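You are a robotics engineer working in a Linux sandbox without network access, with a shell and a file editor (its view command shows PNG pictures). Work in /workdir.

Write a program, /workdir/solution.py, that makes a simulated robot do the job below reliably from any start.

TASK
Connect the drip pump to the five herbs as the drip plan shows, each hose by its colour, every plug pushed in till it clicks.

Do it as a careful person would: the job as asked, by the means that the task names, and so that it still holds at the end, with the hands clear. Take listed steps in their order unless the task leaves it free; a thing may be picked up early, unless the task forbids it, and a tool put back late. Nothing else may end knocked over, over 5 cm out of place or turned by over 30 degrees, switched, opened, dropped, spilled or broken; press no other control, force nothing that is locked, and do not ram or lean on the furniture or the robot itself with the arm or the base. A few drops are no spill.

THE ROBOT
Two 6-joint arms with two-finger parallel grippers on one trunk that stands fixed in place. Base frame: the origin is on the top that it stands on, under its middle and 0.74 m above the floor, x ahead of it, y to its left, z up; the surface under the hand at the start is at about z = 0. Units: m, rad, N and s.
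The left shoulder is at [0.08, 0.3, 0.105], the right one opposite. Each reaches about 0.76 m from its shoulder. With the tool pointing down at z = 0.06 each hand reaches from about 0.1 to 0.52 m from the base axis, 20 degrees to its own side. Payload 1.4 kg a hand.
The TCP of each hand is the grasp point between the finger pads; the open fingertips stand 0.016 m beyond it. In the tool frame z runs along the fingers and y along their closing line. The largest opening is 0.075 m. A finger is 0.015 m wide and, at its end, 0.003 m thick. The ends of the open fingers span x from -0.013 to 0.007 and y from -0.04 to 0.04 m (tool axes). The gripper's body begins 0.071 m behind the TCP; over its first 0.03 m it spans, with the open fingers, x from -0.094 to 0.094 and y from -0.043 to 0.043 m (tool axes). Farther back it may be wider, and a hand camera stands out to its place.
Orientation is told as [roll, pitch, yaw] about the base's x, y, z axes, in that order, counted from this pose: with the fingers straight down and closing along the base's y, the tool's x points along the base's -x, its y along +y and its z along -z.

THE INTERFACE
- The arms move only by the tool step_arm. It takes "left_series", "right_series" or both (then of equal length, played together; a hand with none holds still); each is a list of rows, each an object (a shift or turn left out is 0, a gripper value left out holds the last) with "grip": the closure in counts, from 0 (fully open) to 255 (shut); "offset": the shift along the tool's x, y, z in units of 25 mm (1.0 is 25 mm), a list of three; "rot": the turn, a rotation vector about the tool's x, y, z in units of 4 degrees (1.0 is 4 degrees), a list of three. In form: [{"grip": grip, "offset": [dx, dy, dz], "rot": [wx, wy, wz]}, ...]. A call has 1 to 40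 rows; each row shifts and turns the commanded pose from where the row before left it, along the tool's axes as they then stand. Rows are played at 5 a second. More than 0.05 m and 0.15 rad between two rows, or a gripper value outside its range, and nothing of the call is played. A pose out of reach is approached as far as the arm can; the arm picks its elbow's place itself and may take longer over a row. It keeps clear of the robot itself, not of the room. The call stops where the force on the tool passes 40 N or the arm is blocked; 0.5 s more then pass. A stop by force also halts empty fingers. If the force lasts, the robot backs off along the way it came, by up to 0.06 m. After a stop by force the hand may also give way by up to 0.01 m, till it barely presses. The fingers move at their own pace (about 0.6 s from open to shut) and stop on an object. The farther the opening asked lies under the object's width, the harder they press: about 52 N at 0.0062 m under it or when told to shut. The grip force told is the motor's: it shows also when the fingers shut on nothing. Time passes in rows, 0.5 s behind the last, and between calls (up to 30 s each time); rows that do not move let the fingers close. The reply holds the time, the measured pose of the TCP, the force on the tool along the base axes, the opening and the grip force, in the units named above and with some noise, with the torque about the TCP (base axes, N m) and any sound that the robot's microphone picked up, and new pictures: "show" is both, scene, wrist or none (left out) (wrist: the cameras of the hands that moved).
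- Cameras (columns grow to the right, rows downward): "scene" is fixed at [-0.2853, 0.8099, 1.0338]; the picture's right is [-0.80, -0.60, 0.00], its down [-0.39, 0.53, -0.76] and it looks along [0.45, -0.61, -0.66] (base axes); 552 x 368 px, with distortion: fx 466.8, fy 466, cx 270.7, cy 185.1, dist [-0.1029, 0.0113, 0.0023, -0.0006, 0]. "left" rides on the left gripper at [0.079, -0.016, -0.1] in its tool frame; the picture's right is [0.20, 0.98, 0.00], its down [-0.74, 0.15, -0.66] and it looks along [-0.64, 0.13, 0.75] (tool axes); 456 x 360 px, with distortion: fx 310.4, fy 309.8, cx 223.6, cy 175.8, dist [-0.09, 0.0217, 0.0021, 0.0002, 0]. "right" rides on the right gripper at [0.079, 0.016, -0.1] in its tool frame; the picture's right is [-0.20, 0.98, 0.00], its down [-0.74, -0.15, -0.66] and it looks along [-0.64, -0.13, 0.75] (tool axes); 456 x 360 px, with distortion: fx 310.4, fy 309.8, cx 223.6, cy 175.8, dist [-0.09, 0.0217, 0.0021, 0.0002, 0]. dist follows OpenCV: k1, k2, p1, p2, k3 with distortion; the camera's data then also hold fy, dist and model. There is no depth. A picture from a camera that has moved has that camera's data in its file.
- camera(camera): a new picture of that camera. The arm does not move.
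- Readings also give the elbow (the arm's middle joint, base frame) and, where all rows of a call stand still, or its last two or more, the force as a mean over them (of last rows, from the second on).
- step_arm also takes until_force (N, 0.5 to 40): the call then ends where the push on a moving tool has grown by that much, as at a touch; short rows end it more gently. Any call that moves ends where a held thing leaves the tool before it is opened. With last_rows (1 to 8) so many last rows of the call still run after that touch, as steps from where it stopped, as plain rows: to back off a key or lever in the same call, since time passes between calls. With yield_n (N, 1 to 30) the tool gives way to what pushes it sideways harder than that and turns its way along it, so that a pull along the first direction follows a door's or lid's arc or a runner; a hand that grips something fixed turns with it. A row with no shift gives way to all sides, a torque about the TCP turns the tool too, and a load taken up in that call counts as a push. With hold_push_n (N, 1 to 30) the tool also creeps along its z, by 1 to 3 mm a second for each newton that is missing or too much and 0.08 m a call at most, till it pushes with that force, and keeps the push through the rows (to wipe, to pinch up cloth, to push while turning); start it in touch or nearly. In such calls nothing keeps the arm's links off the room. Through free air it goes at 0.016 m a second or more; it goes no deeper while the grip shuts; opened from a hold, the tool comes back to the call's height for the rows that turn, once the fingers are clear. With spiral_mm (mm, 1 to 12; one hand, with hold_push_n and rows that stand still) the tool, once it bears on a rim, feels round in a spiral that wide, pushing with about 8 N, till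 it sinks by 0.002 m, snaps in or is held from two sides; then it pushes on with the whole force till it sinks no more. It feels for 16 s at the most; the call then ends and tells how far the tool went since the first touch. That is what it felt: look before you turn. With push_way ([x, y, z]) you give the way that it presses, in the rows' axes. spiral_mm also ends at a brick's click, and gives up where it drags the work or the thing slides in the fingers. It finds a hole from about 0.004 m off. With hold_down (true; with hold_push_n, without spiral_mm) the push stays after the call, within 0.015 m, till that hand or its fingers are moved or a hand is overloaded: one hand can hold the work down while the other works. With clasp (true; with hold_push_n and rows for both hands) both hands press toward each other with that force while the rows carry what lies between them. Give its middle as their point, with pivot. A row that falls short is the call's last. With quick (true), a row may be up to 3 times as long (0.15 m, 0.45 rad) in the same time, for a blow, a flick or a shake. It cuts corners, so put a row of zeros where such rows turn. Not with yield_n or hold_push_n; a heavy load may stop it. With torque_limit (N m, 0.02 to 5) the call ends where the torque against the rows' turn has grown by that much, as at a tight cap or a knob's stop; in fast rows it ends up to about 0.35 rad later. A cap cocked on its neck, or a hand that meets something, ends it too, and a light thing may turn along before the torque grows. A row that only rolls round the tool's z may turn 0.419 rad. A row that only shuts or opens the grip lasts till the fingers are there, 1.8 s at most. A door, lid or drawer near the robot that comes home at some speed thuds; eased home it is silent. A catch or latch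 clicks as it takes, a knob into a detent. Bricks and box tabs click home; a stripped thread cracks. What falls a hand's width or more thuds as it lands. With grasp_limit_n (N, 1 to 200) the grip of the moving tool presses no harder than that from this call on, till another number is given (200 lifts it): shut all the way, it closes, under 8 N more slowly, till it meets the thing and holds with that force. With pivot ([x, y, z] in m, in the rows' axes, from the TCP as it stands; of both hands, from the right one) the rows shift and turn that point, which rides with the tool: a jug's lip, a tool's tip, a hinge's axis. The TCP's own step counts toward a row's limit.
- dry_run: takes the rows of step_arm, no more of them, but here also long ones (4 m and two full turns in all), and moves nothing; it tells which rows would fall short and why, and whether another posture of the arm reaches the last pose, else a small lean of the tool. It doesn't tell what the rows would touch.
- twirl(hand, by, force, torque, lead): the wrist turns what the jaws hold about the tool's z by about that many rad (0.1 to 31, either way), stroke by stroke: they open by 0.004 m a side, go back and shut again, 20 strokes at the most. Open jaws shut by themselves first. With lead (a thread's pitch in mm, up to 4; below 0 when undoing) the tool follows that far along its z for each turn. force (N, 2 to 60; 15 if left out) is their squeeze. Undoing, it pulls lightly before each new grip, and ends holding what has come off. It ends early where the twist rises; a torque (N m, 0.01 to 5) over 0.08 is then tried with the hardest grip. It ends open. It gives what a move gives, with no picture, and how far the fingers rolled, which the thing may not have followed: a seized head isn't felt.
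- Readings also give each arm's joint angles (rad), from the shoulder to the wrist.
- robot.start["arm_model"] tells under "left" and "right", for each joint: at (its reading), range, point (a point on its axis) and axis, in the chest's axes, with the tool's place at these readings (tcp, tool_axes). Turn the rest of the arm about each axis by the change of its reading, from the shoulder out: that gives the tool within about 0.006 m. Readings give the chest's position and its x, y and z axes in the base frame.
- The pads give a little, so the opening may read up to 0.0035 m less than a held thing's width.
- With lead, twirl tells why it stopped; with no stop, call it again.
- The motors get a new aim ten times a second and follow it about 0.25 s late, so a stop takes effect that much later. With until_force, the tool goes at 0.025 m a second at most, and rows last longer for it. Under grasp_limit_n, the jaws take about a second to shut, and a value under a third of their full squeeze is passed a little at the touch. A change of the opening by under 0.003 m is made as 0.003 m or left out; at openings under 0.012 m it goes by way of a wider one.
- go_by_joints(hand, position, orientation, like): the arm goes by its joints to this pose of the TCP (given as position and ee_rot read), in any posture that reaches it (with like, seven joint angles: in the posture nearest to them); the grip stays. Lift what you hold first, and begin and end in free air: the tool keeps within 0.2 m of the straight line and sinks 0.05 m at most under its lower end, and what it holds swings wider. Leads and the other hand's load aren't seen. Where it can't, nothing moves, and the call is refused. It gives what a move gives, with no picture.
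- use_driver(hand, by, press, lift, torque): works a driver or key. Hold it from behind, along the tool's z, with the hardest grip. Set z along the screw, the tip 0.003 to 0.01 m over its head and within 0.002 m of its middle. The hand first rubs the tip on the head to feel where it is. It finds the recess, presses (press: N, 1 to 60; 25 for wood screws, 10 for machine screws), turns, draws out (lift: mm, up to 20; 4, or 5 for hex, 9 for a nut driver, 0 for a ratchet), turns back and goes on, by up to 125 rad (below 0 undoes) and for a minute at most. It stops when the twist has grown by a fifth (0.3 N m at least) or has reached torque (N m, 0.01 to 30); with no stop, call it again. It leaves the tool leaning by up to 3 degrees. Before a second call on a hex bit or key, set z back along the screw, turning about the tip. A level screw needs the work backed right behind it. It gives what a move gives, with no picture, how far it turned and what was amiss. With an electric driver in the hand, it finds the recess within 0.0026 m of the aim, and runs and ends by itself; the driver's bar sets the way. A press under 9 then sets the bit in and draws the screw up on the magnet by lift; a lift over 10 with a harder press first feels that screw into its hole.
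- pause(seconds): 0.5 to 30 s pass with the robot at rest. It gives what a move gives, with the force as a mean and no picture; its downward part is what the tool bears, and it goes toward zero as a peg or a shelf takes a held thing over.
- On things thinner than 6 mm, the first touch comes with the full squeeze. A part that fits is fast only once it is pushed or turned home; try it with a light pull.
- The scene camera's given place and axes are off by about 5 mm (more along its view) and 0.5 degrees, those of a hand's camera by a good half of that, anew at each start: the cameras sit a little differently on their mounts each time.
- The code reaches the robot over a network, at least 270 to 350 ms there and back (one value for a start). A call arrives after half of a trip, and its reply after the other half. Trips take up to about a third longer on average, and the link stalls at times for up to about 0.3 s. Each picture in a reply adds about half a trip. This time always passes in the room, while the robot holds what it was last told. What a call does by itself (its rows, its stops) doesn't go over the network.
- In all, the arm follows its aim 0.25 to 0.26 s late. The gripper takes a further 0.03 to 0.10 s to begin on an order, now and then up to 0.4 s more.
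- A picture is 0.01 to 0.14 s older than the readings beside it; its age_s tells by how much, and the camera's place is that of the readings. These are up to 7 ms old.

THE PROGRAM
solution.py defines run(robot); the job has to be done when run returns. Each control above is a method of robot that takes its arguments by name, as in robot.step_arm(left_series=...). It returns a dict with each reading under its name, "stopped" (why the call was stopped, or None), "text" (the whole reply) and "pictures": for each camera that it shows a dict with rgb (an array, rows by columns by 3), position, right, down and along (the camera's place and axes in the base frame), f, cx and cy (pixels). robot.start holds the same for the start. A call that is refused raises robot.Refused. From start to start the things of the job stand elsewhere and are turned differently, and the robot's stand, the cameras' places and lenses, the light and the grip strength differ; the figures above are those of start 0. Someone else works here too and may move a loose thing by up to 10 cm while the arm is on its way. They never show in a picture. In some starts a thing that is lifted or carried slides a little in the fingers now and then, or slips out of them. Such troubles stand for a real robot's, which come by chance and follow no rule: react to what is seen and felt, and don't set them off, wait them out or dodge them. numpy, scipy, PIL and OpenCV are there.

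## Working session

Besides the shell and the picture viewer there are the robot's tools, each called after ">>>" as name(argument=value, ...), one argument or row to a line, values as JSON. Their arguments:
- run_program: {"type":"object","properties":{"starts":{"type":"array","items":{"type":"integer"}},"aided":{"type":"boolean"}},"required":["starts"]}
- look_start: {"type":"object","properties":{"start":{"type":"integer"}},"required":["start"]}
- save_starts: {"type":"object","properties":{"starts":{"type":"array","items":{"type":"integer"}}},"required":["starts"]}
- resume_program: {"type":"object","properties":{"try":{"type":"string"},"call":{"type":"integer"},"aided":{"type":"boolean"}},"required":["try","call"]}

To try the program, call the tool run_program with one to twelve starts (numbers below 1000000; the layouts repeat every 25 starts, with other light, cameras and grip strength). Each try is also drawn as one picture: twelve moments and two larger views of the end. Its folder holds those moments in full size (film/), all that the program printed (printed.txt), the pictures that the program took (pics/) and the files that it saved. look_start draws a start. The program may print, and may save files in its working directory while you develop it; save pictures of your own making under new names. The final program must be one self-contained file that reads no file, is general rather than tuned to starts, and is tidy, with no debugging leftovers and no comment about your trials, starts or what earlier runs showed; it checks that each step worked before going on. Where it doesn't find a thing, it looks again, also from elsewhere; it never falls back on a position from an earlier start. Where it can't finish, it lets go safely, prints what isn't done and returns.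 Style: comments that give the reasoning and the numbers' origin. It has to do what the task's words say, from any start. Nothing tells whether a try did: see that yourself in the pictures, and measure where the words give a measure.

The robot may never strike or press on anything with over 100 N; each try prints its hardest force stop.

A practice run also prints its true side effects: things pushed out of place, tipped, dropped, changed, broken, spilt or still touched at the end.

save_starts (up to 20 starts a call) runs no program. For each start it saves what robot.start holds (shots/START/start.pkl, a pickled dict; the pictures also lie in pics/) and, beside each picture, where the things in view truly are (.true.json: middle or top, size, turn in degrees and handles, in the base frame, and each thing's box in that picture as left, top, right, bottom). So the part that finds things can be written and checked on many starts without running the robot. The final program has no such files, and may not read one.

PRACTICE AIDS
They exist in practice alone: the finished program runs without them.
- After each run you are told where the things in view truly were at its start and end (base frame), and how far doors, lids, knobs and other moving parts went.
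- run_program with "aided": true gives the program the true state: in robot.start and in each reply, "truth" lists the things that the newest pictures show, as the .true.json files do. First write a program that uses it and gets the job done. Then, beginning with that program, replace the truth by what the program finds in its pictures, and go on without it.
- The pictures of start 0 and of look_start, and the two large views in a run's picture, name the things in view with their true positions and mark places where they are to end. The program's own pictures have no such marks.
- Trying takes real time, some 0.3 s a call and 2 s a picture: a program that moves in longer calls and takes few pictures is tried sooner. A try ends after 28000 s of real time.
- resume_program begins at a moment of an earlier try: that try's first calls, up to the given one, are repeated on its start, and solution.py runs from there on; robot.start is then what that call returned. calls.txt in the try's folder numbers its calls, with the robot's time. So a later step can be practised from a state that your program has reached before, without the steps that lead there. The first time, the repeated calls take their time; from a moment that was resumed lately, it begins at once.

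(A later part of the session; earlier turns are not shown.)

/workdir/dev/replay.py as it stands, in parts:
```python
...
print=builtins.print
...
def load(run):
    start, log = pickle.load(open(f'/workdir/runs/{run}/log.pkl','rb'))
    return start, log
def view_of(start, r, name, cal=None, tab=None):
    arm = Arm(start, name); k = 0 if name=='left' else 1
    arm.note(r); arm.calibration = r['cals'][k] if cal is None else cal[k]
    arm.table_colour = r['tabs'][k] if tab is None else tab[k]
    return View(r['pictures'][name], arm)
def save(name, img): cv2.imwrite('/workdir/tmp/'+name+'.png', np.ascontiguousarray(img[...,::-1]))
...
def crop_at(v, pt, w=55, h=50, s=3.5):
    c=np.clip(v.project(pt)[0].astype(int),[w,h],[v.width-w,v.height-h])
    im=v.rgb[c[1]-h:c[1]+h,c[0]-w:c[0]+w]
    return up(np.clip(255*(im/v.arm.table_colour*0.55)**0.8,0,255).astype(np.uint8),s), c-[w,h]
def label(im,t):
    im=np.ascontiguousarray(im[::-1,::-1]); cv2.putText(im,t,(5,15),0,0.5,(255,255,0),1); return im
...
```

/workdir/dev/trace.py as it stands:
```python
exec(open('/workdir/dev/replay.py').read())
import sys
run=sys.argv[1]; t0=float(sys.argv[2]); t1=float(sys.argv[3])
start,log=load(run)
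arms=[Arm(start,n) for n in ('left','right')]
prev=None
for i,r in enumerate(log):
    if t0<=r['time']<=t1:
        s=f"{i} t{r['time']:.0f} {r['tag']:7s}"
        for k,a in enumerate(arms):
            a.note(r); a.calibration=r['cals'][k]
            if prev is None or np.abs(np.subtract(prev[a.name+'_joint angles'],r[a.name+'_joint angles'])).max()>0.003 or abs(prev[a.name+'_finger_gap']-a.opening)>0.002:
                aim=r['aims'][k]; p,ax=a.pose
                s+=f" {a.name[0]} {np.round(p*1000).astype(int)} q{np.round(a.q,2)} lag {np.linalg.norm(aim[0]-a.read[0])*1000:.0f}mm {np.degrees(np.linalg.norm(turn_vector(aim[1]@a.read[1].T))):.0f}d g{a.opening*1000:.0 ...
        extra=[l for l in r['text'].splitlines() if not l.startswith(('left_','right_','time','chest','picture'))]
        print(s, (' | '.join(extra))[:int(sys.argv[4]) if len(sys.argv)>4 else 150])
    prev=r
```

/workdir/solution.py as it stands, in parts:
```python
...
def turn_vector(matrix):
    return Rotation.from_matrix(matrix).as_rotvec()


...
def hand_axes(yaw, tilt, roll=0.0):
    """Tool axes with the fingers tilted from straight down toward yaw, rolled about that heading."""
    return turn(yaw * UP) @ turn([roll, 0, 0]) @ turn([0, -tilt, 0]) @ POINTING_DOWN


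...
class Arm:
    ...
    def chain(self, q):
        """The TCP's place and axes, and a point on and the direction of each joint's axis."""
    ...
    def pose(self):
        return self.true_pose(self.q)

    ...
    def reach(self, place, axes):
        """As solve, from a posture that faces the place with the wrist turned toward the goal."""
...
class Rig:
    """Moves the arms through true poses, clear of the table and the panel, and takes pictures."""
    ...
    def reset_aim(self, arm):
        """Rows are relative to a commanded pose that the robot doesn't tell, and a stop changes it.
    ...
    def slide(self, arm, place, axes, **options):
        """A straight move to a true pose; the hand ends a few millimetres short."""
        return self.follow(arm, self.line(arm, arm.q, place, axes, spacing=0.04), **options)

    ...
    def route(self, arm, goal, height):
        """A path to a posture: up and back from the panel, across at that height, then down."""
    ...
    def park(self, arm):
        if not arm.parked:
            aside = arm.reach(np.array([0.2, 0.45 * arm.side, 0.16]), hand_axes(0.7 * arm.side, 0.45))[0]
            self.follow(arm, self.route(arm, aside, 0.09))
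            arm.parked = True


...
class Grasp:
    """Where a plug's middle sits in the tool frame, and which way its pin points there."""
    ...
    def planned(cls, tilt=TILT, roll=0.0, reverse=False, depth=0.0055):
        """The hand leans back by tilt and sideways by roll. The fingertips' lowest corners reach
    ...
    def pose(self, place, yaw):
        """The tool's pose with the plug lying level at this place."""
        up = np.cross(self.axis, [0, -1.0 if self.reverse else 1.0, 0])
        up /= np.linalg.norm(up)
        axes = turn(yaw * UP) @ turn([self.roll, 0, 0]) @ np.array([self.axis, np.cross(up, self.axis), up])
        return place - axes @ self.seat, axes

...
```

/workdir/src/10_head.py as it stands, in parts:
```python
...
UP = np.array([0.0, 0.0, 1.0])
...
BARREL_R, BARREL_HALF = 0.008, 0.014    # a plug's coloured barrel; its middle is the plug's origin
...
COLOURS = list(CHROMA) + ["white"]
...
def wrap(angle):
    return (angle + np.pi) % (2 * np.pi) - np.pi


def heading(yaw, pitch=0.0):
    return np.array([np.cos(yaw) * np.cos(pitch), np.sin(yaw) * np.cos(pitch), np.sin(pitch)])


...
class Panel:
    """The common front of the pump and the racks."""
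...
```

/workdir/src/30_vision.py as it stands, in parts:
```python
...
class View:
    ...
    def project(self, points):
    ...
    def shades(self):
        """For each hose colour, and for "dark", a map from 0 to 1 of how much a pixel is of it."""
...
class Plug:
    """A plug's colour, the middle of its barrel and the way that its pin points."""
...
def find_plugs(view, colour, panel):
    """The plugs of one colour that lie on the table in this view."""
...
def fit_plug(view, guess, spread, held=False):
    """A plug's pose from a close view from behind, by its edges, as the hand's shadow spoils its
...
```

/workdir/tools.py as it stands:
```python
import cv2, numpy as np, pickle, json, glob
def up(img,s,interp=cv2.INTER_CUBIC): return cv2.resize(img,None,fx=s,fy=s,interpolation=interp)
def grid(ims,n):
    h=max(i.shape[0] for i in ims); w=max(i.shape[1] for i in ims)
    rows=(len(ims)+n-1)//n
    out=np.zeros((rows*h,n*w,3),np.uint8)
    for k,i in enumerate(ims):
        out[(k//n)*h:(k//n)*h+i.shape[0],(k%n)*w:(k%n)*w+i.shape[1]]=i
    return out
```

View /workdir/runs/023_start14/film.png

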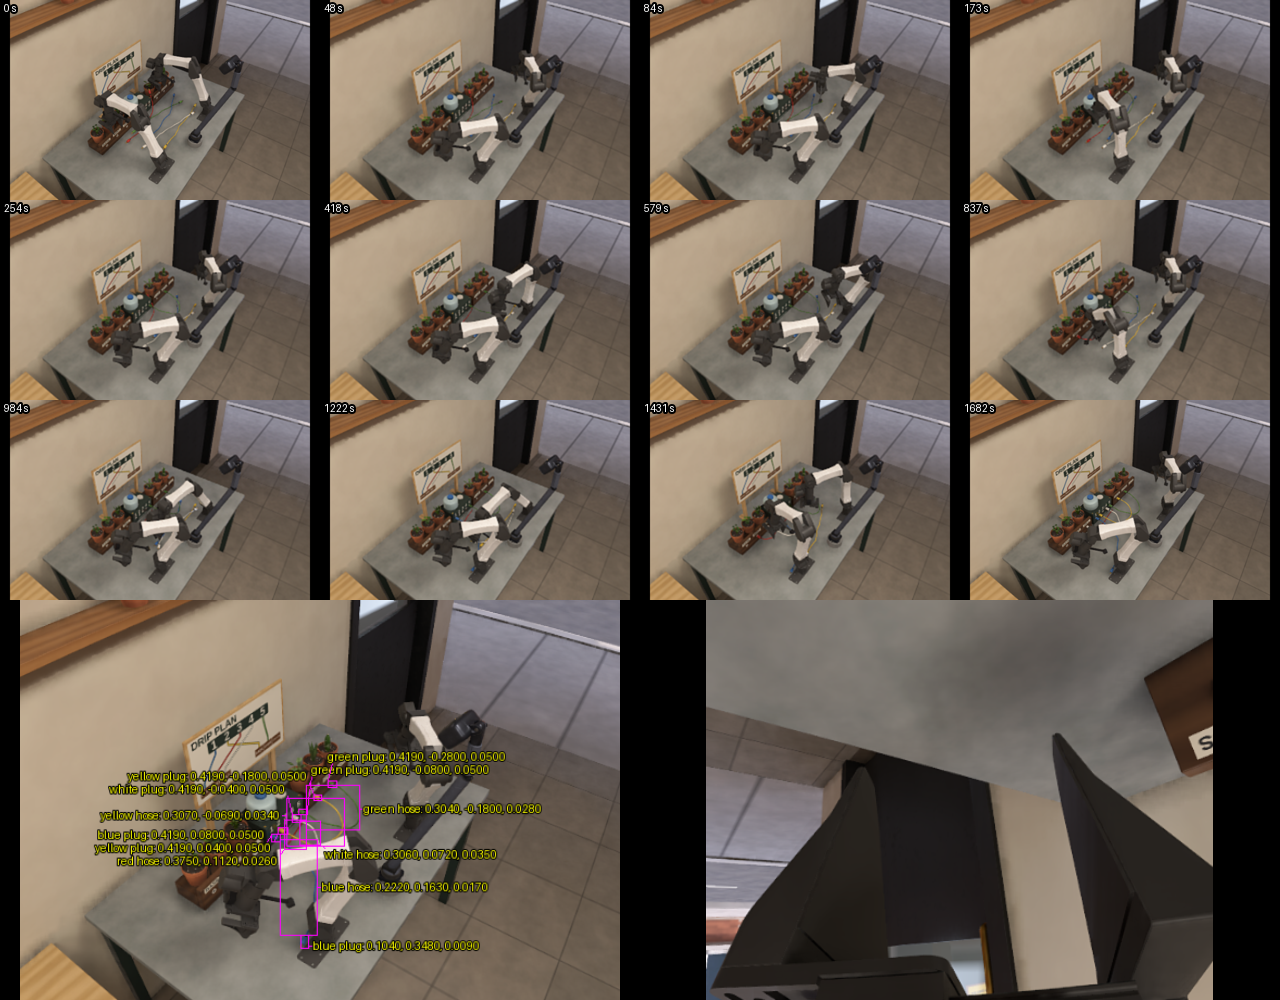

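```bash
cd /workdir && F='^(     F|      settle|   (seen|expect|near|miss|ring|now|in hand|spiral|regrasp))'; echo ---5; grep -vE "$F" runs/023_start5/dbg.txt | cut -c1-130 | awk '/^socket/{t=$NF} t>250 && t<640'; echo ---2;  grep -vE "$F" runs/023_start2/dbg.txt | cut -c1-130 | awk '/^socket/{on=($2==6)} on'; echo ---4;  grep -vE "$F" runs/023_start4/dbg.txt | cut -c1-130 | awk '/^socket/{on=($2==5)} on'
```

```text
---5
socket 4 green t 300
  found green [330. 167.   8.] yaw 68 pitch 0.0 q 0.00 match 0.90 0.53 0.57 moved 14
  take right seat [-1.3  0.  16. ] tilt 41.0 skew 0.0 roll 0 -> 4 t 307
   fit  green [330. 173.   9.] yaw 67 pitch 1.4 q 0.50 ERR [1. 8. 1.] pitch 1.4
Trying again: the fingers did not close on the green plug alone.
  check 4 green [413. -28.  50.] yaw 0 pitch 0.1 q 0.21 out -3.0 share 0.01 ERR [ 16. -67.  13.] pitch 18.1
  check 4 green [408. -29.  50.] yaw 0 pitch 0.0 q 0.19 out 1.5 share 0.00 ERR [ 11. -68.  13.] pitch 18.0
Trying again: the green plug has dropped out of its socket.
  found green [429.  38.   8.] yaw 15 pitch 0.0 q 0.00 match 0.69 0.00 0.65 moved 102
  tug left green [345.  75.   3.] yaw -1 pitch -0.0 q 0.00 seat [ 0.1  0.  17.1] tilt 15.0 skew 0.0 roll -12
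  tug left green [335.  37.   3.] yaw 19 pitch -0.0 q 0.00 seat [-0.4  0.  14.9] tilt 15.0 skew 0.0 roll 0
Trying again: the left arm stopped: stopped in row 1 (left hand): the held thing left the tool; the commanded pose is now the meas
  tug right green [ 346. -197.    3.] yaw -23 pitch -0.0 q 0.00 seat [ 0.1  0.  17.1] tilt 15.0 skew 0.0 roll 12
   gap 0.0036 to None [ 190. -160.    8.] yaw -40 pitch 0.0 q 0.00
Trying again: the right arm stopped: stopped in row 7 (right hand): the force on the tool passed its limit at 43 N (the readings a
  found green [418.  66.   8.] yaw -2 pitch 0.0 q 0.00 match 0.60 0.00 0.70 moved 355
  tug right green [342.  66.   3.] yaw -1 pitch -0.0 q 0.00 seat [ 0.1  0.  17.1] tilt 15.0 skew 0.0 roll 12
   gap 0.0012 to None [190. -40.   8.] yaw -20 pitch 0.0 q 0.00
Trying again: the fingers missed the green hose.
  found green [391.  57.   8.] yaw 5 pitch 0.0 q 0.00 match 0.90 0.53 0.83 moved 28
  tug left green [340.  44.   3.] yaw -20 pitch -0.0 q 0.00 seat [ 0.1  0.  17.1] tilt 15.0 skew 0.0 roll 12
   gap 0.0068 to None [190.   0.   8.] yaw -40 pitch 0.0 q 0.00
  found green [238.  64.   8.] yaw 53 pitch 0.0 q 0.00 match 0.86 0.53 0.62 moved 49
  take right seat [-1.3  0.  16. ] tilt 41.0 skew 0.0 roll 0 -> 4 t 587
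   fit  green [238.  72.   8.] yaw 44 pitch -11.4 q 0.56 ERR [ 4.  9. -3.] pitch 1.6
---2
socket 6 red t 550
  found red [294. 101.   8.] yaw 100 pitch 0.0 q 0.00 match 0.88 0.52 0.40 moved 77
  take right seat [-1.4  0.  13.9] tilt 25.0 skew 0.0 roll 0 -> red [290. 100.   8.] yaw 20 pitch 0.0 q 0.00 t 558
   fit  red [290. 104.   8.] yaw 100 pitch -0.4 q 0.45 ERR [-3.  4.  0.] pitch -0.4
  found red [297. 111.   8.] yaw 62 pitch 0.0 q 0.00 match 0.78 0.16 0.26 moved 13
  take right seat [-1.4  0.  13.9] tilt 25.0 skew 0.0 roll 0 -> red [310.  80.   8.] yaw 20 pitch 0.0 q 0.00 t 588
   fit  red [296. 113.   8.] yaw 57 pitch -13.1 q 0.57 ERR [ 4.  6. -3.] pitch 1.9
  found red [302. 112.   8.] yaw 63 pitch 0.0 q 0.00 match 0.76 0.02 0.38 moved 33
  take right seat [-1.4  0.  13.9] tilt 25.0 skew 0.0 roll 0 -> red [310.  80.   8.] yaw 20 pitch 0.0 q 0.00 t 609
   fit  red [301. 112.   8.] yaw 57 pitch -14.3 q 0.56 ERR [ 6.  7. -6.] pitch 2.7
  tug left red [279.  37.   3.] yaw -93 pitch 0.0 q 0.00 seat [-0.4  0.  14.9] tilt 15.0 skew 0.0 roll 0
   gap 0.0089 to None [190.   0.   8.] yaw -80 pitch 0.0 q 0.00
Trying again: the left arm stopped: stopped in row 13 (left hand): the force on the tool passed its limit at 52 N (the readings ar
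  found red [178.  91.   8.] yaw 121 pitch 0.0 q 0.00 match 0.87 0.70 0.27 moved 132
  take right seat [-1.4  0.  13.9] tilt 25.0 skew 0.0 roll 0 -> red [230. 140.   8.] yaw 20 pitch 0.0 q 0.00 t 730
   fit  red [171.  95.   9.] yaw 122 pitch 1.8 q 0.62 ERR [-4.  5. -0.] pitch 1.8
  found red [218. 174.   8.] yaw 83 pitch 0.0 q 0.00 match 0.91 0.54 0.59 moved 36
  take right seat [-1.4  0.  13.9] tilt 25.0 skew 0.0 roll 0 -> red [210. 180.   8.] yaw 20 pitch 0.0 q 0.00 t 761
   fit  red [220. 175.   8.] yaw 84 pitch 1.5 q 0.58 ERR [2. 6. 0.] pitch 1.5
  found red [205. 206.   8.] yaw 81 pitch 0.0 q 0.00 match 0.92 0.63 0.54 moved 36
  take right seat [-1.4  0.  13.9] tilt 25.0 skew 0.0 roll 0 -> red [250. 240.   8.] yaw 40 pitch 0.0 q 0.00 t 790
   fit  red [201. 212.  10.] yaw 87 pitch 10.8 q 0.53 ERR [-1.  7. -0.] pitch 1.8
  found red [240. 226.   8.] yaw 68 pitch 0.0 q 0.00 match 0.90 0.49 0.43 moved 17
  take left seat [-0.1  0.  17.4] tilt 41.0 skew 0.0 roll 10 -> 6 t 823
   fit  red [245. 223.   9.] yaw 73 pitch 5.4 q 0.57 ERR [ 9. -1. -1.] pitch -1.6
---4
socket 5 blue t 245
  found blue [190.  17.   8.] yaw 135 pitch 0.0 q 0.00 match 0.91 0.68 0.14 moved 9
  take right seat [-1.4  0.  13.9] tilt 25.0 skew 0.0 roll 0 -> blue [230.  40.   8.] yaw 20 pitch 0.0 q 0.00 t 247
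   fit  blue [178.  28.   9.] yaw 139 pitch 3.0 q 0.51 ERR [-6.  6. -4.] pitch 3.0
  found blue [217.  64.   8.] yaw 65 pitch 0.0 q 0.00 match 0.89 0.44 0.55 moved 27
  take right seat [-1.4  0.  13.9] tilt 25.0 skew 0.0 roll 0 -> blue [230.  60.   8.] yaw 20 pitch 0.0 q 0.00 t 279
   fit  blue [218.  62.   9.] yaw 64 pitch -2.0 q 0.54 ERR [2. 2. 1.] pitch 0.0
  found blue [218.  90.   8.] yaw 66 pitch 0.0 q 0.00 match 0.87 0.37 0.52 moved 32
  take right seat [-1.4  0.  13.9] tilt 25.0 skew 0.0 roll 0 -> blue [230.  60.   8.] yaw 20 pitch 0.0 q 0.00 t 300
   fit  blue [218.  90.   8.] yaw 65 pitch -1.9 q 0.53 ERR [2. 2. 0.] pitch 0.1
  found blue [217.  89.   8.] yaw 64 pitch 0.0 q 0.00 match 0.88 0.33 0.48 moved 32
  take right seat [-1.4  0.  13.9] tilt 25.0 skew 0.0 roll 0 -> blue [230.  80.   8.] yaw 20 pitch 0.0 q 0.00 t 319
   fit  blue [215.  89.   9.] yaw 64 pitch -2.4 q 0.55 ERR [ 1.  2. -0.] pitch -0.4
  found blue [221. 111.   8.] yaw 59 pitch 0.0 q 0.00 match 0.87 0.36 0.47 moved 32
  take right seat [-1.4  0.  13.9] tilt 25.0 skew 0.0 roll 0 -> blue [230.  80.   8.] yaw 20 pitch 0.0 q 0.00 t 338
   fit  blue [221. 111.   9.] yaw 58 pitch -2.2 q 0.55 ERR [ 2.  2. -0.] pitch -0.2
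  found blue [216. 116.   8.] yaw 62 pitch 0.0 q 0.00 match 0.90 0.38 0.55 moved 39
  take right seat [-1.4  0.  13.9] tilt 25.0 skew 0.0 roll 0 -> blue [230. 120.   8.] yaw 20 pitch 0.0 q 0.00 t 357
   fit  blue [213. 115.   9.] yaw 62 pitch -0.4 q 0.57 ERR [0. 2. 0.] pitch 0.6
  found blue [227. 143.   8.] yaw 57 pitch 0.0 q 0.00 match 0.86 0.33 0.49 moved 24
  take right seat [-1.4  0.  13.9] tilt 25.0 skew 0.0 roll 0 -> blue [250. 140.   8.] yaw 20 pitch 0.0 q 0.00 t 377
   fit  blue [228. 143.   9.] yaw 56 pitch -3.9 q 0.55 ERR [ 3.  3. -0.] pitch 1.1
  found blue [225. 162.   8.] yaw 61 pitch 0.0 q 0.00 match 0.86 0.36 0.34 moved 33
  take right seat [-1.4  0.  13.9] tilt 25.0 skew 0.0 roll 0 -> blue [230. 160.   8.] yaw 20 pitch 0.0 q 0.00 t 395
   fit  blue [224. 165.   8.] yaw 61 pitch -4.1 q 0.55 ERR [ 1.  4. -1.] pitch 0.9
```

```bash
cd /workdir && cat > dev/badshut.py <<'EOF'
exec(open('/workdir/dev/replay.py').read())
import sys
ims=[]
for run in sorted(glob.glob('/workdir/runs/'+sys.argv[1]+'_*')):
    run=os.path.basename(run); start,log=load(run)
    for i,r in enumerate(log):
        if r['tag']=='shut' and log[i-1]['tag']!='shut':
            n=[n for n in ('left','right') if log[i-1][n+'_finger_gap']-r[n+'_finger_gap']>0.001] or [n for n in ('left','right') if r[n+'_finger_gap']<0.03]
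            n=n[0]; g=r[n+'_finger_gap']
            if not 0.0125<g<0.0175:
                j=max(j for j in range(i) if n in log[j]['pictures'])
                v=view_of(start,log[j],n)
                im,o=crop_at(v,v.tool[0]-0.012*UP,75,70,2)
                print(run,i,'t%.0f'%r['time'],n,g,log[j]['tag'],i-j)
                ims.append(label(im,f"{run[9:]} t{r['time']:.0f} g{g*1000:.1f} {log[j]['tag']}"))
save('p',grid(ims,4))
EOF
python dev/badshut.py 023; grep -A16 "socket 4 green" runs/023_start5/dbg.txt | cut -c1-150; grep -A24 "socket 4 green" runs/023_start5/dbg.txt | tail -8| cut -c1-150
```

```text
023_start0 219 t583 right 0.0 near 2
023_start0 419 t1107 left 0.0 near 2
023_start14 111 t303 left 0.0 near 2
023_start14 351 t944 left 0.0 near 2
023_start14 504 t1350 right 0.0 near 2
023_start15 115 t321 right 0.0 near 2
023_start15 354 t868 right 0.0 near 2
023_start2 135 t363 left 0.0041 near 2
023_start4 303 t779 right 0.0204 near 2
023_start4 309 t804 right 0.0206 near 2
023_start5 144 t397 right 0.0 regrasp 1
023_start7 118 t329 left 0.0 near 2
socket 4 green t 300
  found green [330. 167.   8.] yaw 68 pitch 0.0 q 0.00 match 0.90 0.53 0.57 moved 14
  take right seat [-1.3  0.  16. ] tilt 41.0 skew 0.0 roll 0 -> 4 t 307
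   seen ['green [330. 173.   8.] yaw 68 pitch 0.0 q 0.00']
   fit  green [330. 173.   9.] yaw 67 pitch 1.4 q 0.50 ERR [1. 8. 1.] pitch 1.4
   now seat [-1.3  0.  16.1] tilt 42.4 skew 0.0 roll 0 -> 4
   near green [336. 171.   8.] yaw 66 pitch 1.4 q 0.27
      settle [-0.  -0.3 -4.3] [-0.3  0.5 -0.1] [-0.  0.  2.]
   miss [-0.  -0.3 -4.3]
   expect  seat [ 3.4  0.  18.5] tilt 41.9 skew 0.0 roll 0 gap 0.0144
      settle [-0.7 -3.4  1.4] [-0.8  0.4  0.4] [-1.  1.  2.]
   in hand seat [ 4.9 -0.2 19.6] tilt 42.0 skew -0.1 roll 0 q 0.32 turned -7.1 q 0.33 ERR [17.  2. -3.] pitch -1.9
   ring [-0.1 -0.2 -0.7] q 0.61
   spiral None tip [15.1  8.3  2.6] twist [-7.4  7.5  3.3] F [-2.  3.  1.] 
   in hand seat [ 6.8 -1.6 20.5] tilt 41.7 skew 0.6 roll 0 q 0.41 turned 4.0 q 0.43 ERR [15.  0. -6.] pitch -3.2
   ring [ 0.   0.1 -0.9] q 0.48
   spiral None tip [13.9  5.8  2.4] twist [-7.5  7.8  2.6] F [-1.  0.  0.] 
     F 4  tip [14.4  7.3  1.8] twist [0.3 0.4 0.2] F [2. 5. 1.]  [-0.1 -0.2 -0.1]
     F 10  tip [14.3  7.4  2. ] twist [0.3 0.3 0.2] F [-12.  -6.  -3.]  [-0.2 -0.3 -0.2]
     F 16  tip [14.1  7.   1.9] twist [0.3 0.5 0.2] F [-13.  -2.  -1.]  [-0.3 -0.5 -0.2]
     F 16 rock tip [14.9  6.6  2.1] twist [ 0.  -0.4 -0.5] F [-18.  -5.  -4.]  [-0.4 -0.3 -0.1]
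     F 21  tip [14.9  5.9  2. ] twist [ 0.1 -0.  -0.4] F [-23.  -4.  -4.]  [-0.4 -0.3  0.1]
     F 21 rock tip [15.1  6.   2. ] twist [0.2 0.1 0.3] F [-24.  -6.  -6.]  [-0.5 -0.4 -0. ]
     F 2  tip [14.7  8.8  2.2] twist [ 0.4 -0.4  0.1] F [-3. -3. -1.]  [-0.6 -0.2 -0.1]
      settle [-3.6 -0.6 -3.1] [0.2 0.6 0.2] [ 2.  4. -0.]
```

View /workdir/tmp/p.png

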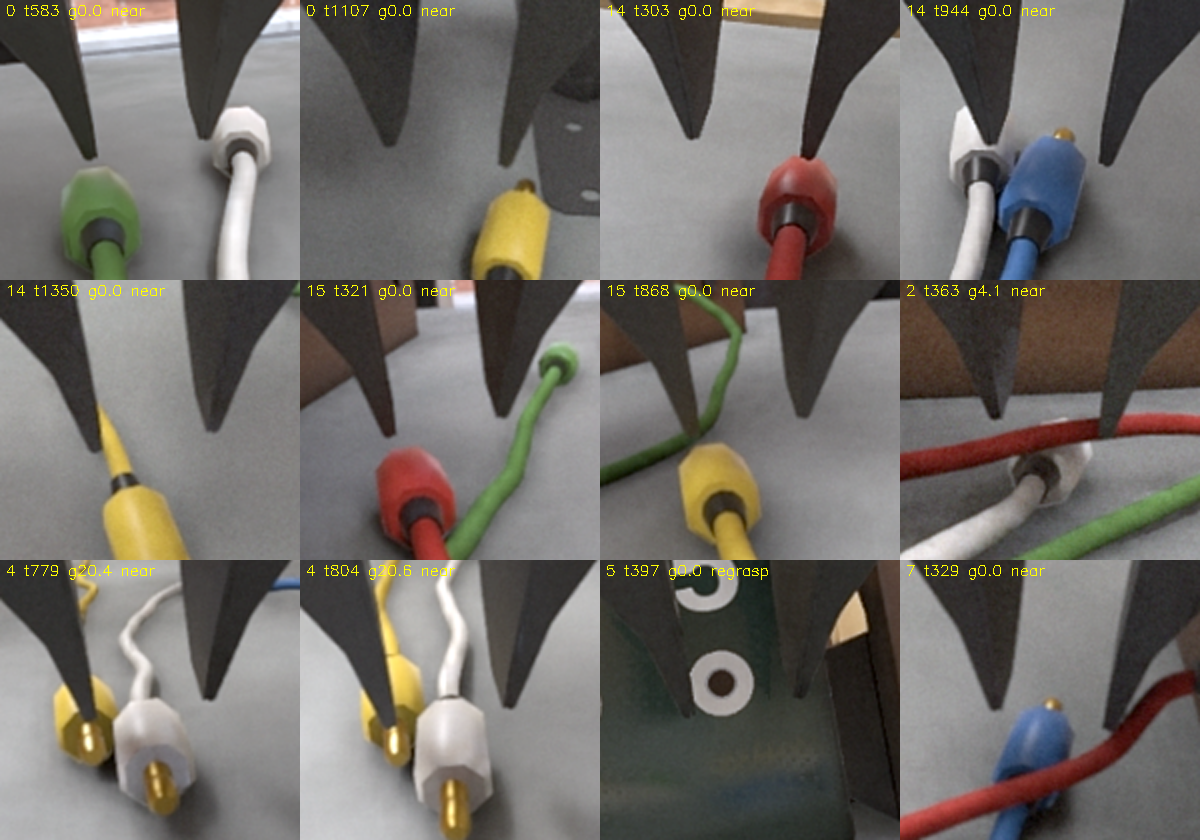

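```bash
cd /workdir
mkdir -p old && cp -r src old/src_023
cat src/[1-6]*.py > solution.py && cat >> solution.py <<'EOF'
def run(robot):
    import time
    P = builtins.print
    rig = Rig(robot)
    for arm in rig.arms:
        rig.slide(arm, np.array([0.27, 0.28 * arm.side, 0.16]), hand_axes(0, np.radians(12)), rest=2)
        rig.reset_aim(arm)
    left, right = rig.arms
    rig.park(right)
    def rows_to(arm, poses):
        place, axes = arm.aim; rows = []
        for q in poses:
            goal, goal_axes = arm.chain(q)[:2]
            rows.append({"offset": (axes.T @ (goal - place) / 0.025).tolist(), "rot": (turn_vector(axes.T @ goal_axes) / np.radians(4)).tolist()})
            place, axes = goal, goal_axes
        return rows
    for x, y, yaw in ((0.2, -0.1, -90), (0.092, -0.186, -103), (0.12, -0.1, -90), (0.14, -0.2, -90)):
        q = left.reach(*Grasp.planned(np.radians(25)).pose(np.array([x, y, 0.008]), np.radians(yaw)))[0]
        path = rig.route(left, q, 0.08)
        t = time.time()
        r = robot.dry_run(left_series=rows_to(left, path))
        P(x, y, len(path), round(time.time() - t, 2), {k: v for k, v in r.items() if k in ("text", "stopped", "time")}, [k for k in r] if x == 0.2 else "")
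    P(left.limits)
EOF
```

```text
(no output)
```

>>> run_program(
  starts=[0],
)

```text
start 0: the program ran to its end; ended at 10 s after 9 calls; force stops 0; side effects: none; picture: runs/024_start0/film.png
truly, at the start (base frame, m): blue hose middle [0.397, -0.14, 0.004]; blue plug middle [0.401, -0.375, 0.008], turned 39.0 degrees; yellow hose middle [0.17, 0.051, 0.004]; yellow plug middle [0.205, 0.283, 0.008], turned 23.0 degrees; yellow plug middle [0.136, -0.181, 0.008], turned 41.0 degrees; red hose middle [0.372, -0.038, 0.004]; red plug middle [0.364, 0.196, 0.008], turned 111.0 degrees; red plug middle [0.381, -0.272, 0.008], turned 20.0 degrees; white hose middle [0.224, -0.104, 0.004]; white plug middle [0.238, 0.13, 0.008], turned 12.0 degrees; white plug middle [0.211, -0.339, 0.008], turned 6.0 degrees; green hose middle [0.32, -0.032, 0.004]; green plug middle [0.305, 0.202, 0.008], turned 11.0 degrees; green plug middle [0.333, -0.267, 0.008], turned 15.0 degrees
truly, at the end (base frame, m): blue hose middle [0.397, -0.14, 0.004]; blue plug middle [0.401, -0.375, 0.008], turned 39.0 degrees; yellow hose middle [0.17, 0.051, 0.004]; yellow plug middle [0.205, 0.283, 0.008], turned 23.0 degrees; yellow plug middle [0.136, -0.181, 0.008], turned 41.0 degrees; red hose middle [0.372, -0.038, 0.004]; red plug middle [0.364, 0.196, 0.008], turned 111.0 degrees; red plug middle [0.381, -0.272, 0.008], turned 20.0 degrees; white hose middle [0.224, -0.104, 0.004]; white plug middle [0.238, 0.13, 0.008], turned 12.0 degrees; white plug middle [0.211, -0.339, 0.008], turned 6.0 degrees; green hose middle [0.32, -0.032, 0.004]; green plug middle [0.305, 0.202, 0.008], turned 11.0 degrees; green plug middle [0.333, -0.267, 0.008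], turned 15.0 degrees
0.2 -0.1 13 0.23 {'stopped': None, 'text': 'every row is in reach'} ['stopped', 'text', 'every row is in reach', 'pictures']
0.092 -0.186 16 0.29 {'stopped': None, 'text': "left hand would fall short: row 15, 16 (row 15: the arm would meet the robot's body; short by 0.022 m and 0.0 rad; no clear posture reaches the last pose from here; it does with the tool turned by [-0.279, 0.401, -0.157] rad about the base axes)"} 
0.12 -0.1 14 0.27 {'stopped': None, 'text': 'every row is in reach'} 
0.14 -0.2 16 0.27 {'stopped': None, 'text': "left hand would fall short: row 15, 16 (row 15: the arm would meet the robot's body; short by 0.023 m and 0.0 rad; no clear posture reaches the last pose from here; it does with the tool turned by [0.0, 0.471, -0.227] rad about the base axes)"} 
[[-2.58309  3.01942]
 [-1.53589  2.05949]
 [ 0.03491  3.05433]
 [-1.53589  1.53589]
 [ 0.03491  3.10669]
 [-2.05949  2.05949]]
```

```bash
cd /workdir && cat > dev/nearset.py <<'EOF'
exec(open('/workdir/dev/replay.py').read())
import sys
out=[]
for run in sorted(glob.glob('/workdir/runs/023_*')):
    run=os.path.basename(run); start,log=load(run)
    for i,r in enumerate(log):
        if r['tag']=='near' and r['pictures']:
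            n=list(r['pictures'])[0]
            j=max(j for j in range(i) if log[j]['tag']=='hover' and n in log[j]['pictures'])
            k=next((k for k in range(i,min(i+5,len(log))) if log[k]['tag']=='shut'),None)
            v=view_of(start,r,n); h=view_of(start,log[j],n)
            T=[t for t in r['truth'] if t['name'].endswith('plug')]
            if not T or k is None: continue
            t=min(T,key=lambda t:np.linalg.norm(np.array(t['centre'])-v.tool[0]+[-0.008,0,0.018]))
            out.append(dict(run=run,i=i,t=r['time'],near=v,hover=h,colour=t['name'].split()[0],gap=log[k][n+'_finger_gap'],panel=r['panel'],truth=t))
for o in out:
    for v in (o['near'],o['hover']): v._shades=None
pickle.dump(out,open('/workdir/tmp/nearset.pkl','wb')); print(len(out))
EOF
python dev/nearset.py && cat > tmp/t.py <<'EOF'
exec(open('/workdir/dev/replay.py').read())
S=pickle.load(open('/workdir/tmp/nearset.pkl','rb'))
def clutter(view, colour, place, yaw, along=(-0.014,0.012), across=0.017):
    a,b=np.meshgrid(np.arange(*along,0.002),np.arange(-across,across+1e-6,0.002))
    pts=place+np.outer(a,heading(yaw))+np.outer(b,heading(yaw+np.pi/2))
    other=np.max([view.shades[c] for c in COLOURS if c!=colour],axis=0).astype(np.float32)
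    return 4*(cv2.remap(other,view.project(pts)[None].astype(np.float32),None,cv2.INTER_LINEAR)>0.4).sum()
res=[]
for o in S:
    v=o['near']; P=Panel(*o['panel']); ax=v.tool[1]
    f=-ax[:,0]+ax[:,2]; side=ax[:,1]; yaw=np.arctan2(side[1],side[0])-np.pi/2
    tilt=np.arcsin(ax[:,2]@heading(yaw))
    g=Grasp.planned(tilt); guess=Plug(o['colour'],(v.tool[0]+ax@g.seat)*[1,1,0]+BARREL_R*UP,heading(yaw))
    F=np.array([heading(yaw),heading(yaw+np.pi/2),UP])
    sil=[p for p in find_plugs(v,o['colour'],Panel(0.5,0,0)) if np.linalg.norm(p.place-guess.place)<0.03]
    sp=np.array([0.002,0.002,0.0012,0.04,0.03])
    fits=[fit_plug(v,Plug(o['colour'],guess.place+d*F[1],guess.axis),sp) for d in (0,-0.007,0.007)]
    b=max(fits,key=lambda p:p.quality)
    hs=[p for p in find_plugs(o['hover'],o['colour'],Panel(0.5,0,0)) if np.linalg.norm(p.place-guess.place)<0.03]
    hp=hs[0] if hs else guess
    c=clutter(o['hover'],o['colour'],hp.place,hp.yaw)
    bad=not 0.0125<o['gap']<0.0175
    off=F@(b.place-guess.place)*1000
    res.append((tilt,len(sil),len(hs),*off,fits[0].quality,b.quality,c,bad))
    if bad or abs(off[1])>4 or b.quality<0.4 or c>30 or not sil:
        print(o['run'][4:],'t%.0f'%o['t'],o['colour'],'tilt %.0f'%np.degrees(tilt),'BAD'*bad,'sil',(np.round(F@(sil[0].place-guess.place)*1000),round(np.degrees(wrap(sil[0].yaw-yaw)))) if sil else None,'edge',np.round(off),'q %.2f->%.2f'%(fits[0].quality,b.quality),'clutter',c,'hs',len(hs))
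    v._shades=o['hover']._shades=v._slopes=None
res=np.array(res,float); np.save('/workdir/tmp/r.npy',res)
for m,n in ((res[:,0]<0.55,'steep'),(res[:,0]>=0.55,'flat')):
    print(n,m.sum(),'sil',res[m,1].astype(bool).mean(),'sd',res[m,3:6].std(axis=0),'mean',res[m,3:6].mean(axis=0),'q pct',np.percentile(res[m,7],[2,10,50]))
EOF
time python tmp/t.py
```

```text
191
start0 t116 blue tilt 25  sil None edge [ 2. -1. -2.] q 0.59->0.60 clutter 0 hs 1
start0 t137 blue tilt 25  sil (array([2., 1., 0.]), 1) edge [2. 2. 1.] q 0.58->0.58 clutter 160 hs 1
start0 t179 blue tilt 38  sil None edge [ 0.  4. -0.] q 0.51->0.52 clutter 148 hs 1
start0 t273 blue tilt 37  sil (array([4., 3., 0.]), 1) edge [1. 2. 1.] q 0.59->0.59 clutter 60 hs 1
start0 t454 red tilt 41  sil None edge [-1.  4.  2.] q 0.67->0.67 clutter 0 hs 1
start0 t580 green tilt 41 BAD sil (array([-6., 13.,  0.]), -2) edge [-2. 13. -1.] q 0.17->0.47 clutter 0 hs 1
start0 t708 green tilt 41  sil None edge [-1. -1.  0.] q 0.32->0.32 clutter 100 hs 1
start0 t756 white tilt 25  sil None edge [-1.  1.  3.] q 0.63->0.63 clutter 0 hs 1
start0 t779 white tilt 25  sil None edge [-1. -0.  4.] q 0.70->0.70 clutter 128 hs 1
start0 t812 white tilt 33  sil (array([ 2., -3.,  0.]), -175) edge [-2. -4. -1.] q 0.44->0.44 clutter 184 hs 1
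start0 t958 white tilt 41  sil None edge [ 0. -0.  2.] q 0.65->0.65 clutter 0 hs 1
start0 t1052 white tilt 43  sil None edge [-0.  1.  3.] q 0.58->0.58 clutter 0 hs 1
start0 t1104 yellow tilt 23 BAD sil (array([  9., -16.,   0.]), -2) edge [  0. -13.  -1.] q 0.18->0.34 clutter 0 hs 1
start14 t180 green tilt 41  sil (array([-8., -9.,  0.]), 0) edge [-3. -8. -1.] q 0.42->0.62 clutter 52 hs 1
start14 t299 red tilt 38 BAD sil None edge [ -1. -12.  -0.] q 0.20->0.59 clutter 0 hs 1
start14 t318 red tilt 37  sil (array([-3., -9.,  0.]), 0) edge [-2. -9. -1.] q 0.43->0.63 clutter 0 hs 1
start14 t863 blue tilt 25  sil (array([ 0., -2.,  0.]), 1) edge [-0. -2.  2.] q 0.53->0.54 clutter 104 hs 1
start14 t886 blue tilt 25  sil (array([ 2., -2.,  0.]), -1) edge [-1. -1.  2.] q 0.55->0.56 clutter 100 hs 1
start14 t940 blue tilt 25 BAD sil (array([-0.,  1.,  0.]), 2) edge [-1.  1.  2.] q 0.61->0.61 clutter 60 hs 1
start14 t987 blue tilt 25  sil (array([ 1., -3.,  0.]), -3) edge [ 0. -2.  1.] q 0.55->0.55 clutter 40 hs 1
start14 t1035 blue tilt 40  sil (array([6., 3., 0.]), 3) edge [2. 3. 2.] q 0.56->0.56 clutter 52 hs 1
start14 t1213 white tilt 25  sil None edge [-3. -0.  3.] q 0.67->0.67 clutter 0 hs 1
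start14 t1241 white tilt 39  sil None edge [ 0. -9.  0.] q 0.39->0.56 clutter 0 hs 1
start14 t1296 white tilt 43  sil None edge [ 1. -1.  3.] q 0.56->0.56 clutter 4 hs 1
start14 t1346 yellow tilt 9 BAD sil (array([-8.,  2.,  0.]), -174) edge [-6.  3. -2.] q 0.46->0.46 clutter 0 hs 1
start15 t118 red tilt 25  sil (array([-2., -4.,  0.]), 2) edge [-0. -4. -0.] q 0.59->0.59 clutter 0 hs 1
start15 t317 red tilt 40 BAD sil (array([-5., 10.,  0.]), 5) edge [-2. 10. -2.] q 0.16->0.61 clutter 88 hs 1
start15 t338 red tilt 38  sil (array([-1.,  9.,  0.]), 7) edge [-2.  9. -1.] q 0.39->0.60 clutter 108 hs 1
start15 t465 green tilt 40  sil None edge [ 1.  1. -0.] q 0.29->0.29 clutter 116 hs 1
start15 t612 blue tilt 40  sil None edge [-2.  3. -2.] q 0.61->0.62 clutter 0 hs 1
start15 t663 blue tilt 42  sil (array([1., 0., 0.]), 0) edge [ 0. -0.  1.] q 0.61->0.61 clutter 108 hs 1
start15 t727 white tilt 40  sil None edge [ 2. -2.  1.] q 0.52->0.53 clutter 20 hs 1
start15 t779 white tilt 43  sil None edge [-2. -1.  4.] q 0.69->0.69 clutter 0 hs 1
start15 t864 yellow tilt 41 BAD sil (array([-8.,  9.,  0.]), -176) edge [-2.  9. -1.] q 0.45->0.68 clutter 0 hs 1
start15 t941 yellow tilt 40  sil None edge [ 2. -0.  2.] q 0.63->0.63 clutter 0 hs 1
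start2 t143 blue tilt 41  sil None edge [-1. -8.  0.] q 0.44->0.55 clutter 0 hs 1
start2 t260 white tilt 10  sil None edge [1. 1. 0.] q 0.60->0.60 clutter 0 hs 1
start2 t282 white tilt 10  sil None edge [ 0. -2. -0.] q 0.58->0.58 clutter 0 hs 1
start2 t304 white tilt 41  sil None edge [-0. -5.  2.] q 0.49->0.49 clutter 0 hs 1
start2 t359 white tilt 42 BAD sil None edge [-1.  7. -1.] q 0.33->0.33 clutter 268 hs 0
start2 t381 white tilt 41  sil None edge [-2. -1.  1.] q 0.72->0.72 clutter 0 hs 1
start2 t508 green tilt 42  sil None edge [ 0. -1.  1.] q 0.52->0.52 clutter 104 hs 1
start2 t574 red tilt 25  sil (array([ 5., -0.,  0.]), 0) edge [2. 0. 2.] q 0.64->0.64 clutter 180 hs 0
start2 t595 red tilt 25  sil (array([11.,  3.,  0.]), 4) edge [4. 2. 1.] q 0.45->0.45 clutter 148 hs 1
start2 t616 red tilt 25  sil (array([10.,  1.,  0.]), 0) edge [4. 1. 3.] q 0.48->0.56 clutter 144 hs 1
start2 t746 red tilt 25  sil (array([ 2., -2.,  0.]), -1) edge [ 0. -2.  2.] q 0.63->0.63 clutter 52 hs 1
start2 t1068 yellow tilt 42  sil None edge [3. 1. 4.] q 0.59->0.59 clutter 0 hs 1
start21 t155 red tilt 25  sil (array([0., 1., 0.]), 0) edge [-1.  1.  1.] q 0.59->0.60 clutter 148 hs 1
start21 t241 red tilt 40  sil (array([-1., -9.,  0.]), -4) edge [-1. -9. -2.] q 0.20->0.61 clutter 0 hs 1
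start21 t323 red tilt 41  sil (array([-1.,  1.,  0.]), 2) edge [0. 1. 0.] q 0.64->0.65 clutter 76 hs 1
start21 t450 green tilt 42  sil None edge [ 1. -1.  0.] q 0.17->0.18 clutter 72 hs 1
start21 t538 white tilt 43  sil None edge [-1. -2. -0.] q 0.49->0.50 clutter 0 hs 1
start21 t587 white tilt 40  sil None edge [-2.  3.  0.] q 0.78->0.78 clutter 0 hs 1
start21 t883 yellow tilt 42  sil None edge [1. 1. 2.] q 0.61->0.61 clutter 0 hs 1
start23 t149 blue tilt 25  sil (array([ 1., -0.,  0.]), 0) edge [1. 0. 0.] q 0.61->0.61 clutter 44 hs 1
start23 t254 blue tilt 38  sil (array([ 3., -6.,  0.]), 3) edge [ 1. -6.  2.] q 0.54->0.55 clutter 0 hs 1
start23 t296 blue tilt 39  sil None edge [-0.  5.  2.] q 0.30->0.30 clutter 156 hs 1
start23 t469 red tilt 41  sil None edge [2. 5. 2.] q 0.22->0.22 clutter 0 hs 0
start23 t497 red tilt 38  sil (array([ 7., -5.,  0.]), -7) edge [-0. -5.  0.] q 0.57->0.58 clutter 28 hs 1
start23 t774 white tilt 25  sil None edge [ 1. -1.  3.] q 0.55->0.55 clutter 0 hs 1
start23 t796 white tilt 25  sil None edge [ 2. -2.  4.] q 0.57->0.57 clutter 24 hs 1
start23 t823 white tilt 41  sil None edge [ 1. -8.  2.] q 0.47->0.58 clutter 0 hs 1
start23 t876 white tilt 43  sil None edge [ 1. -2.  3.] q 0.54->0.54 clutter 0 hs 1
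start23 t1010 yellow tilt 43  sil (array([21., -2.,  0.]), -171) edge [ 2. -3.  2.] q 0.38->0.38 clutter 0 hs 1
start4 t126 red tilt 41  sil None edge [ 2. -1.  2.] q 0.57->0.57 clutter 0 hs 1
start4 t197 red tilt 42  sil (array([7., 2., 0.]), 9) edge [2. 1. 2.] q 0.61->0.61 clutter 128 hs 1
start4 t263 blue tilt 25  sil (array([ 2., -1.,  0.]), -2) edge [ 1. -1.  2.] q 0.60->0.60 clutter 92 hs 1
start4 t286 blue tilt 25  sil (array([3., 1., 0.]), 0) edge [2. 1. 1.] q 0.54->0.54 clutter 88 hs 1
start4 t305 blue tilt 25  sil (array([3., 2., 0.]), 0) edge [1. 3. 2.] q 0.55->0.55 clutter 136 hs 1
start4 t324 blue tilt 25  sil (array([5., 0., 0.]), 0) edge [2. 1. 1.] q 0.55->0.55 clutter 140 hs 1
start4 t343 blue tilt 24  sil (array([4., 1., 0.]), 1) edge [1. 1. 3.] q 0.54->0.55 clutter 132 hs 1
start4 t362 blue tilt 25  sil (array([ 5., -1.,  0.]), 0) edge [ 2. -0.  2.] q 0.58->0.58 clutter 116 hs 1
start4 t382 blue tilt 25  sil (array([5., 2., 0.]), 1) edge [2. 1. 1.] q 0.55->0.55 clutter 76 hs 1
start4 t402 blue tilt 25  sil (array([ 6., -1.,  0.]), 0) edge [ 2. -0.  3.] q 0.59->0.59 clutter 64 hs 1
start4 t425 blue tilt 40  sil (array([ 3., -2.,  0.]), -5) edge [ 1. -1. -0.] q 0.54->0.54 clutter 108 hs 1
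start4 t565 green tilt 25  sil None edge [-0.  1.  0.] q 0.25->0.25 clutter 176 hs 0
start4 t591 green tilt 37  sil None edge [ 3. -1.  0.] q 0.35->0.37 clutter 164 hs 1
start4 t689 white tilt 42  sil None edge [0. 1. 3.] q 0.51->0.51 clutter 20 hs 1
start4 t770 white tilt 37 BAD sil None edge [ 1. -0.  1.] q 0.39->0.39 clutter 172 hs 1
start4 t795 white tilt 25 BAD sil (array([ 9., -2.,  0.]), 174) edge [ 1. -1.  0.] q 0.45->0.45 clutter 172 hs 1
start4 t843 white tilt 41  sil None edge [5. 2. 4.] q 0.63->0.63 clutter 168 hs 1
start5 t140 red tilt 41  sil None edge [ 1. -8.  3.] q 0.32->0.58 clutter 0 hs 1
start5 t187 red tilt 38  sil None edge [3. 1. 2.] q 0.65->0.65 clutter 4 hs 1
start5 t273 green tilt 40  sil (array([-3., 10.,  0.]), 5) edge [-2.  9. -1.] q 0.13->0.52 clutter 0 hs 1
start5 t318 green tilt 42  sil None edge [-3. -9.  0.] q 0.29->0.50 clutter 48 hs 1
start5 t657 blue tilt 39  sil None edge [2. 2. 1.] q 0.53->0.53 clutter 0 hs 1
start5 t805 white tilt 26  sil None edge [-3.  1.  3.] q 0.66->0.66 clutter 0 hs 1
start5 t832 white tilt 39  sil None edge [ 2. -8.  2.] q 0.41->0.57 clutter 0 hs 1
start5 t885 white tilt 41  sil None edge [ 2. -1.  3.] q 0.59->0.59 clutter 0 hs 1
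start7 t161 red tilt 38  sil (array([-1., -9.,  0.]), 2) edge [-0. -9. -1.] q 0.15->0.61 clutter 64 hs 1
start7 t244 red tilt 25  sil (array([-2.,  1.,  0.]), 0) edge [-1.  1.  1.] q 0.62->0.62 clutter 148 hs 1
start7 t326 blue tilt 25 BAD sil (array([ 1., -0.,  0.]), -1) edge [ 1. -0. -0.] q 0.39->0.39 clutter 0 hs 1
start7 t364 blue tilt 40  sil None edge [-1.  6. -1.] q 0.32->0.34 clutter 192 hs 0
start7 t427 blue tilt 40  sil (array([ 6., -5.,  0.]), -3) edge [ 2. -5.  2.] q 0.55->0.56 clutter 188 hs 1
start7 t515 green tilt 40  sil (array([-0.,  6.,  0.]), 8) edge [-0.  6. -1.] q 0.56->0.56 clutter 0 hs 1
start7 t557 green tilt 42  sil None edge [1. 1. 4.] q 0.54->0.54 clutter 0 hs 1
start7 t626 white tilt 25  sil None edge [0. 0. 3.] q 0.55->0.55 clutter 160 hs 1
start7 t646 white tilt 25  sil None edge [1. 1. 2.] q 0.52->0.55 clutter 168 hs 1
start7 t677 white tilt 37  sil (array([7., 6., 0.]), -149) edge [-2.  6. -1.] q 0.47->0.48 clutter 68 hs 1
start7 t808 white tilt 38  sil None edge [-0. -1.  2.] q 0.57->0.57 clutter 12 hs 1
start7 t897 white tilt 42  sil None edge [2. 8. 1.] q 0.20->0.28 clutter 16 hs 1
start7 t1043 yellow tilt 43  sil None edge [ 5. -1.  4.] q 0.58->0.58 clutter 0 hs 1
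start8 t247 red tilt 40  sil (array([-3., -2.,  0.]), 1) edge [-1. -3. -0.] q 0.64->0.64 clutter 144 hs 1
start8 t356 blue tilt 41  sil (array([-8., -8.,  0.]), -4) edge [-4. -7. -1.] q 0.47->0.57 clutter 0 hs 1
start8 t491 blue tilt 40  sil (array([4., 1., 0.]), 2) edge [-0.  1.  1.] q 0.61->0.61 clutter 104 hs 1
start8 t579 white tilt 25  sil None edge [-2. -1.  2.] q 0.71->0.71 clutter 200 hs 1
start8 t608 white tilt 38  sil None edge [-2.  1.  1.] q 0.69->0.69 clutter 0 hs 1
start8 t694 white tilt 42  sil None edge [ 0. -0.  3.] q 0.62->0.62 clutter 0 hs 1
start8 t812 green tilt 41  sil None edge [0. 2. 2.] q 0.55->0.55 clutter 128 hs 1
start8 t969 yellow tilt 41  sil None edge [2. 1. 2.] q 0.61->0.61 clutter 0 hs 1
steep 80 sil 0.8375 sd [1.61764883 1.97799003 1.28922963] mean [0.28281135 0.02609824 1.09109598] q pct [0.36646055 0.49070735 0.58809915]
flat 111 sil 0.5765765765765766 sd [1.65654211 4.33520315 1.55432427] mean [ 0.41434286 -0.30718961  0.807685  ] q pct [0.27846016 0.4399594  0.58460405]
real	3m7.232s
user	2m54.924s
sys	0m10.886s
```

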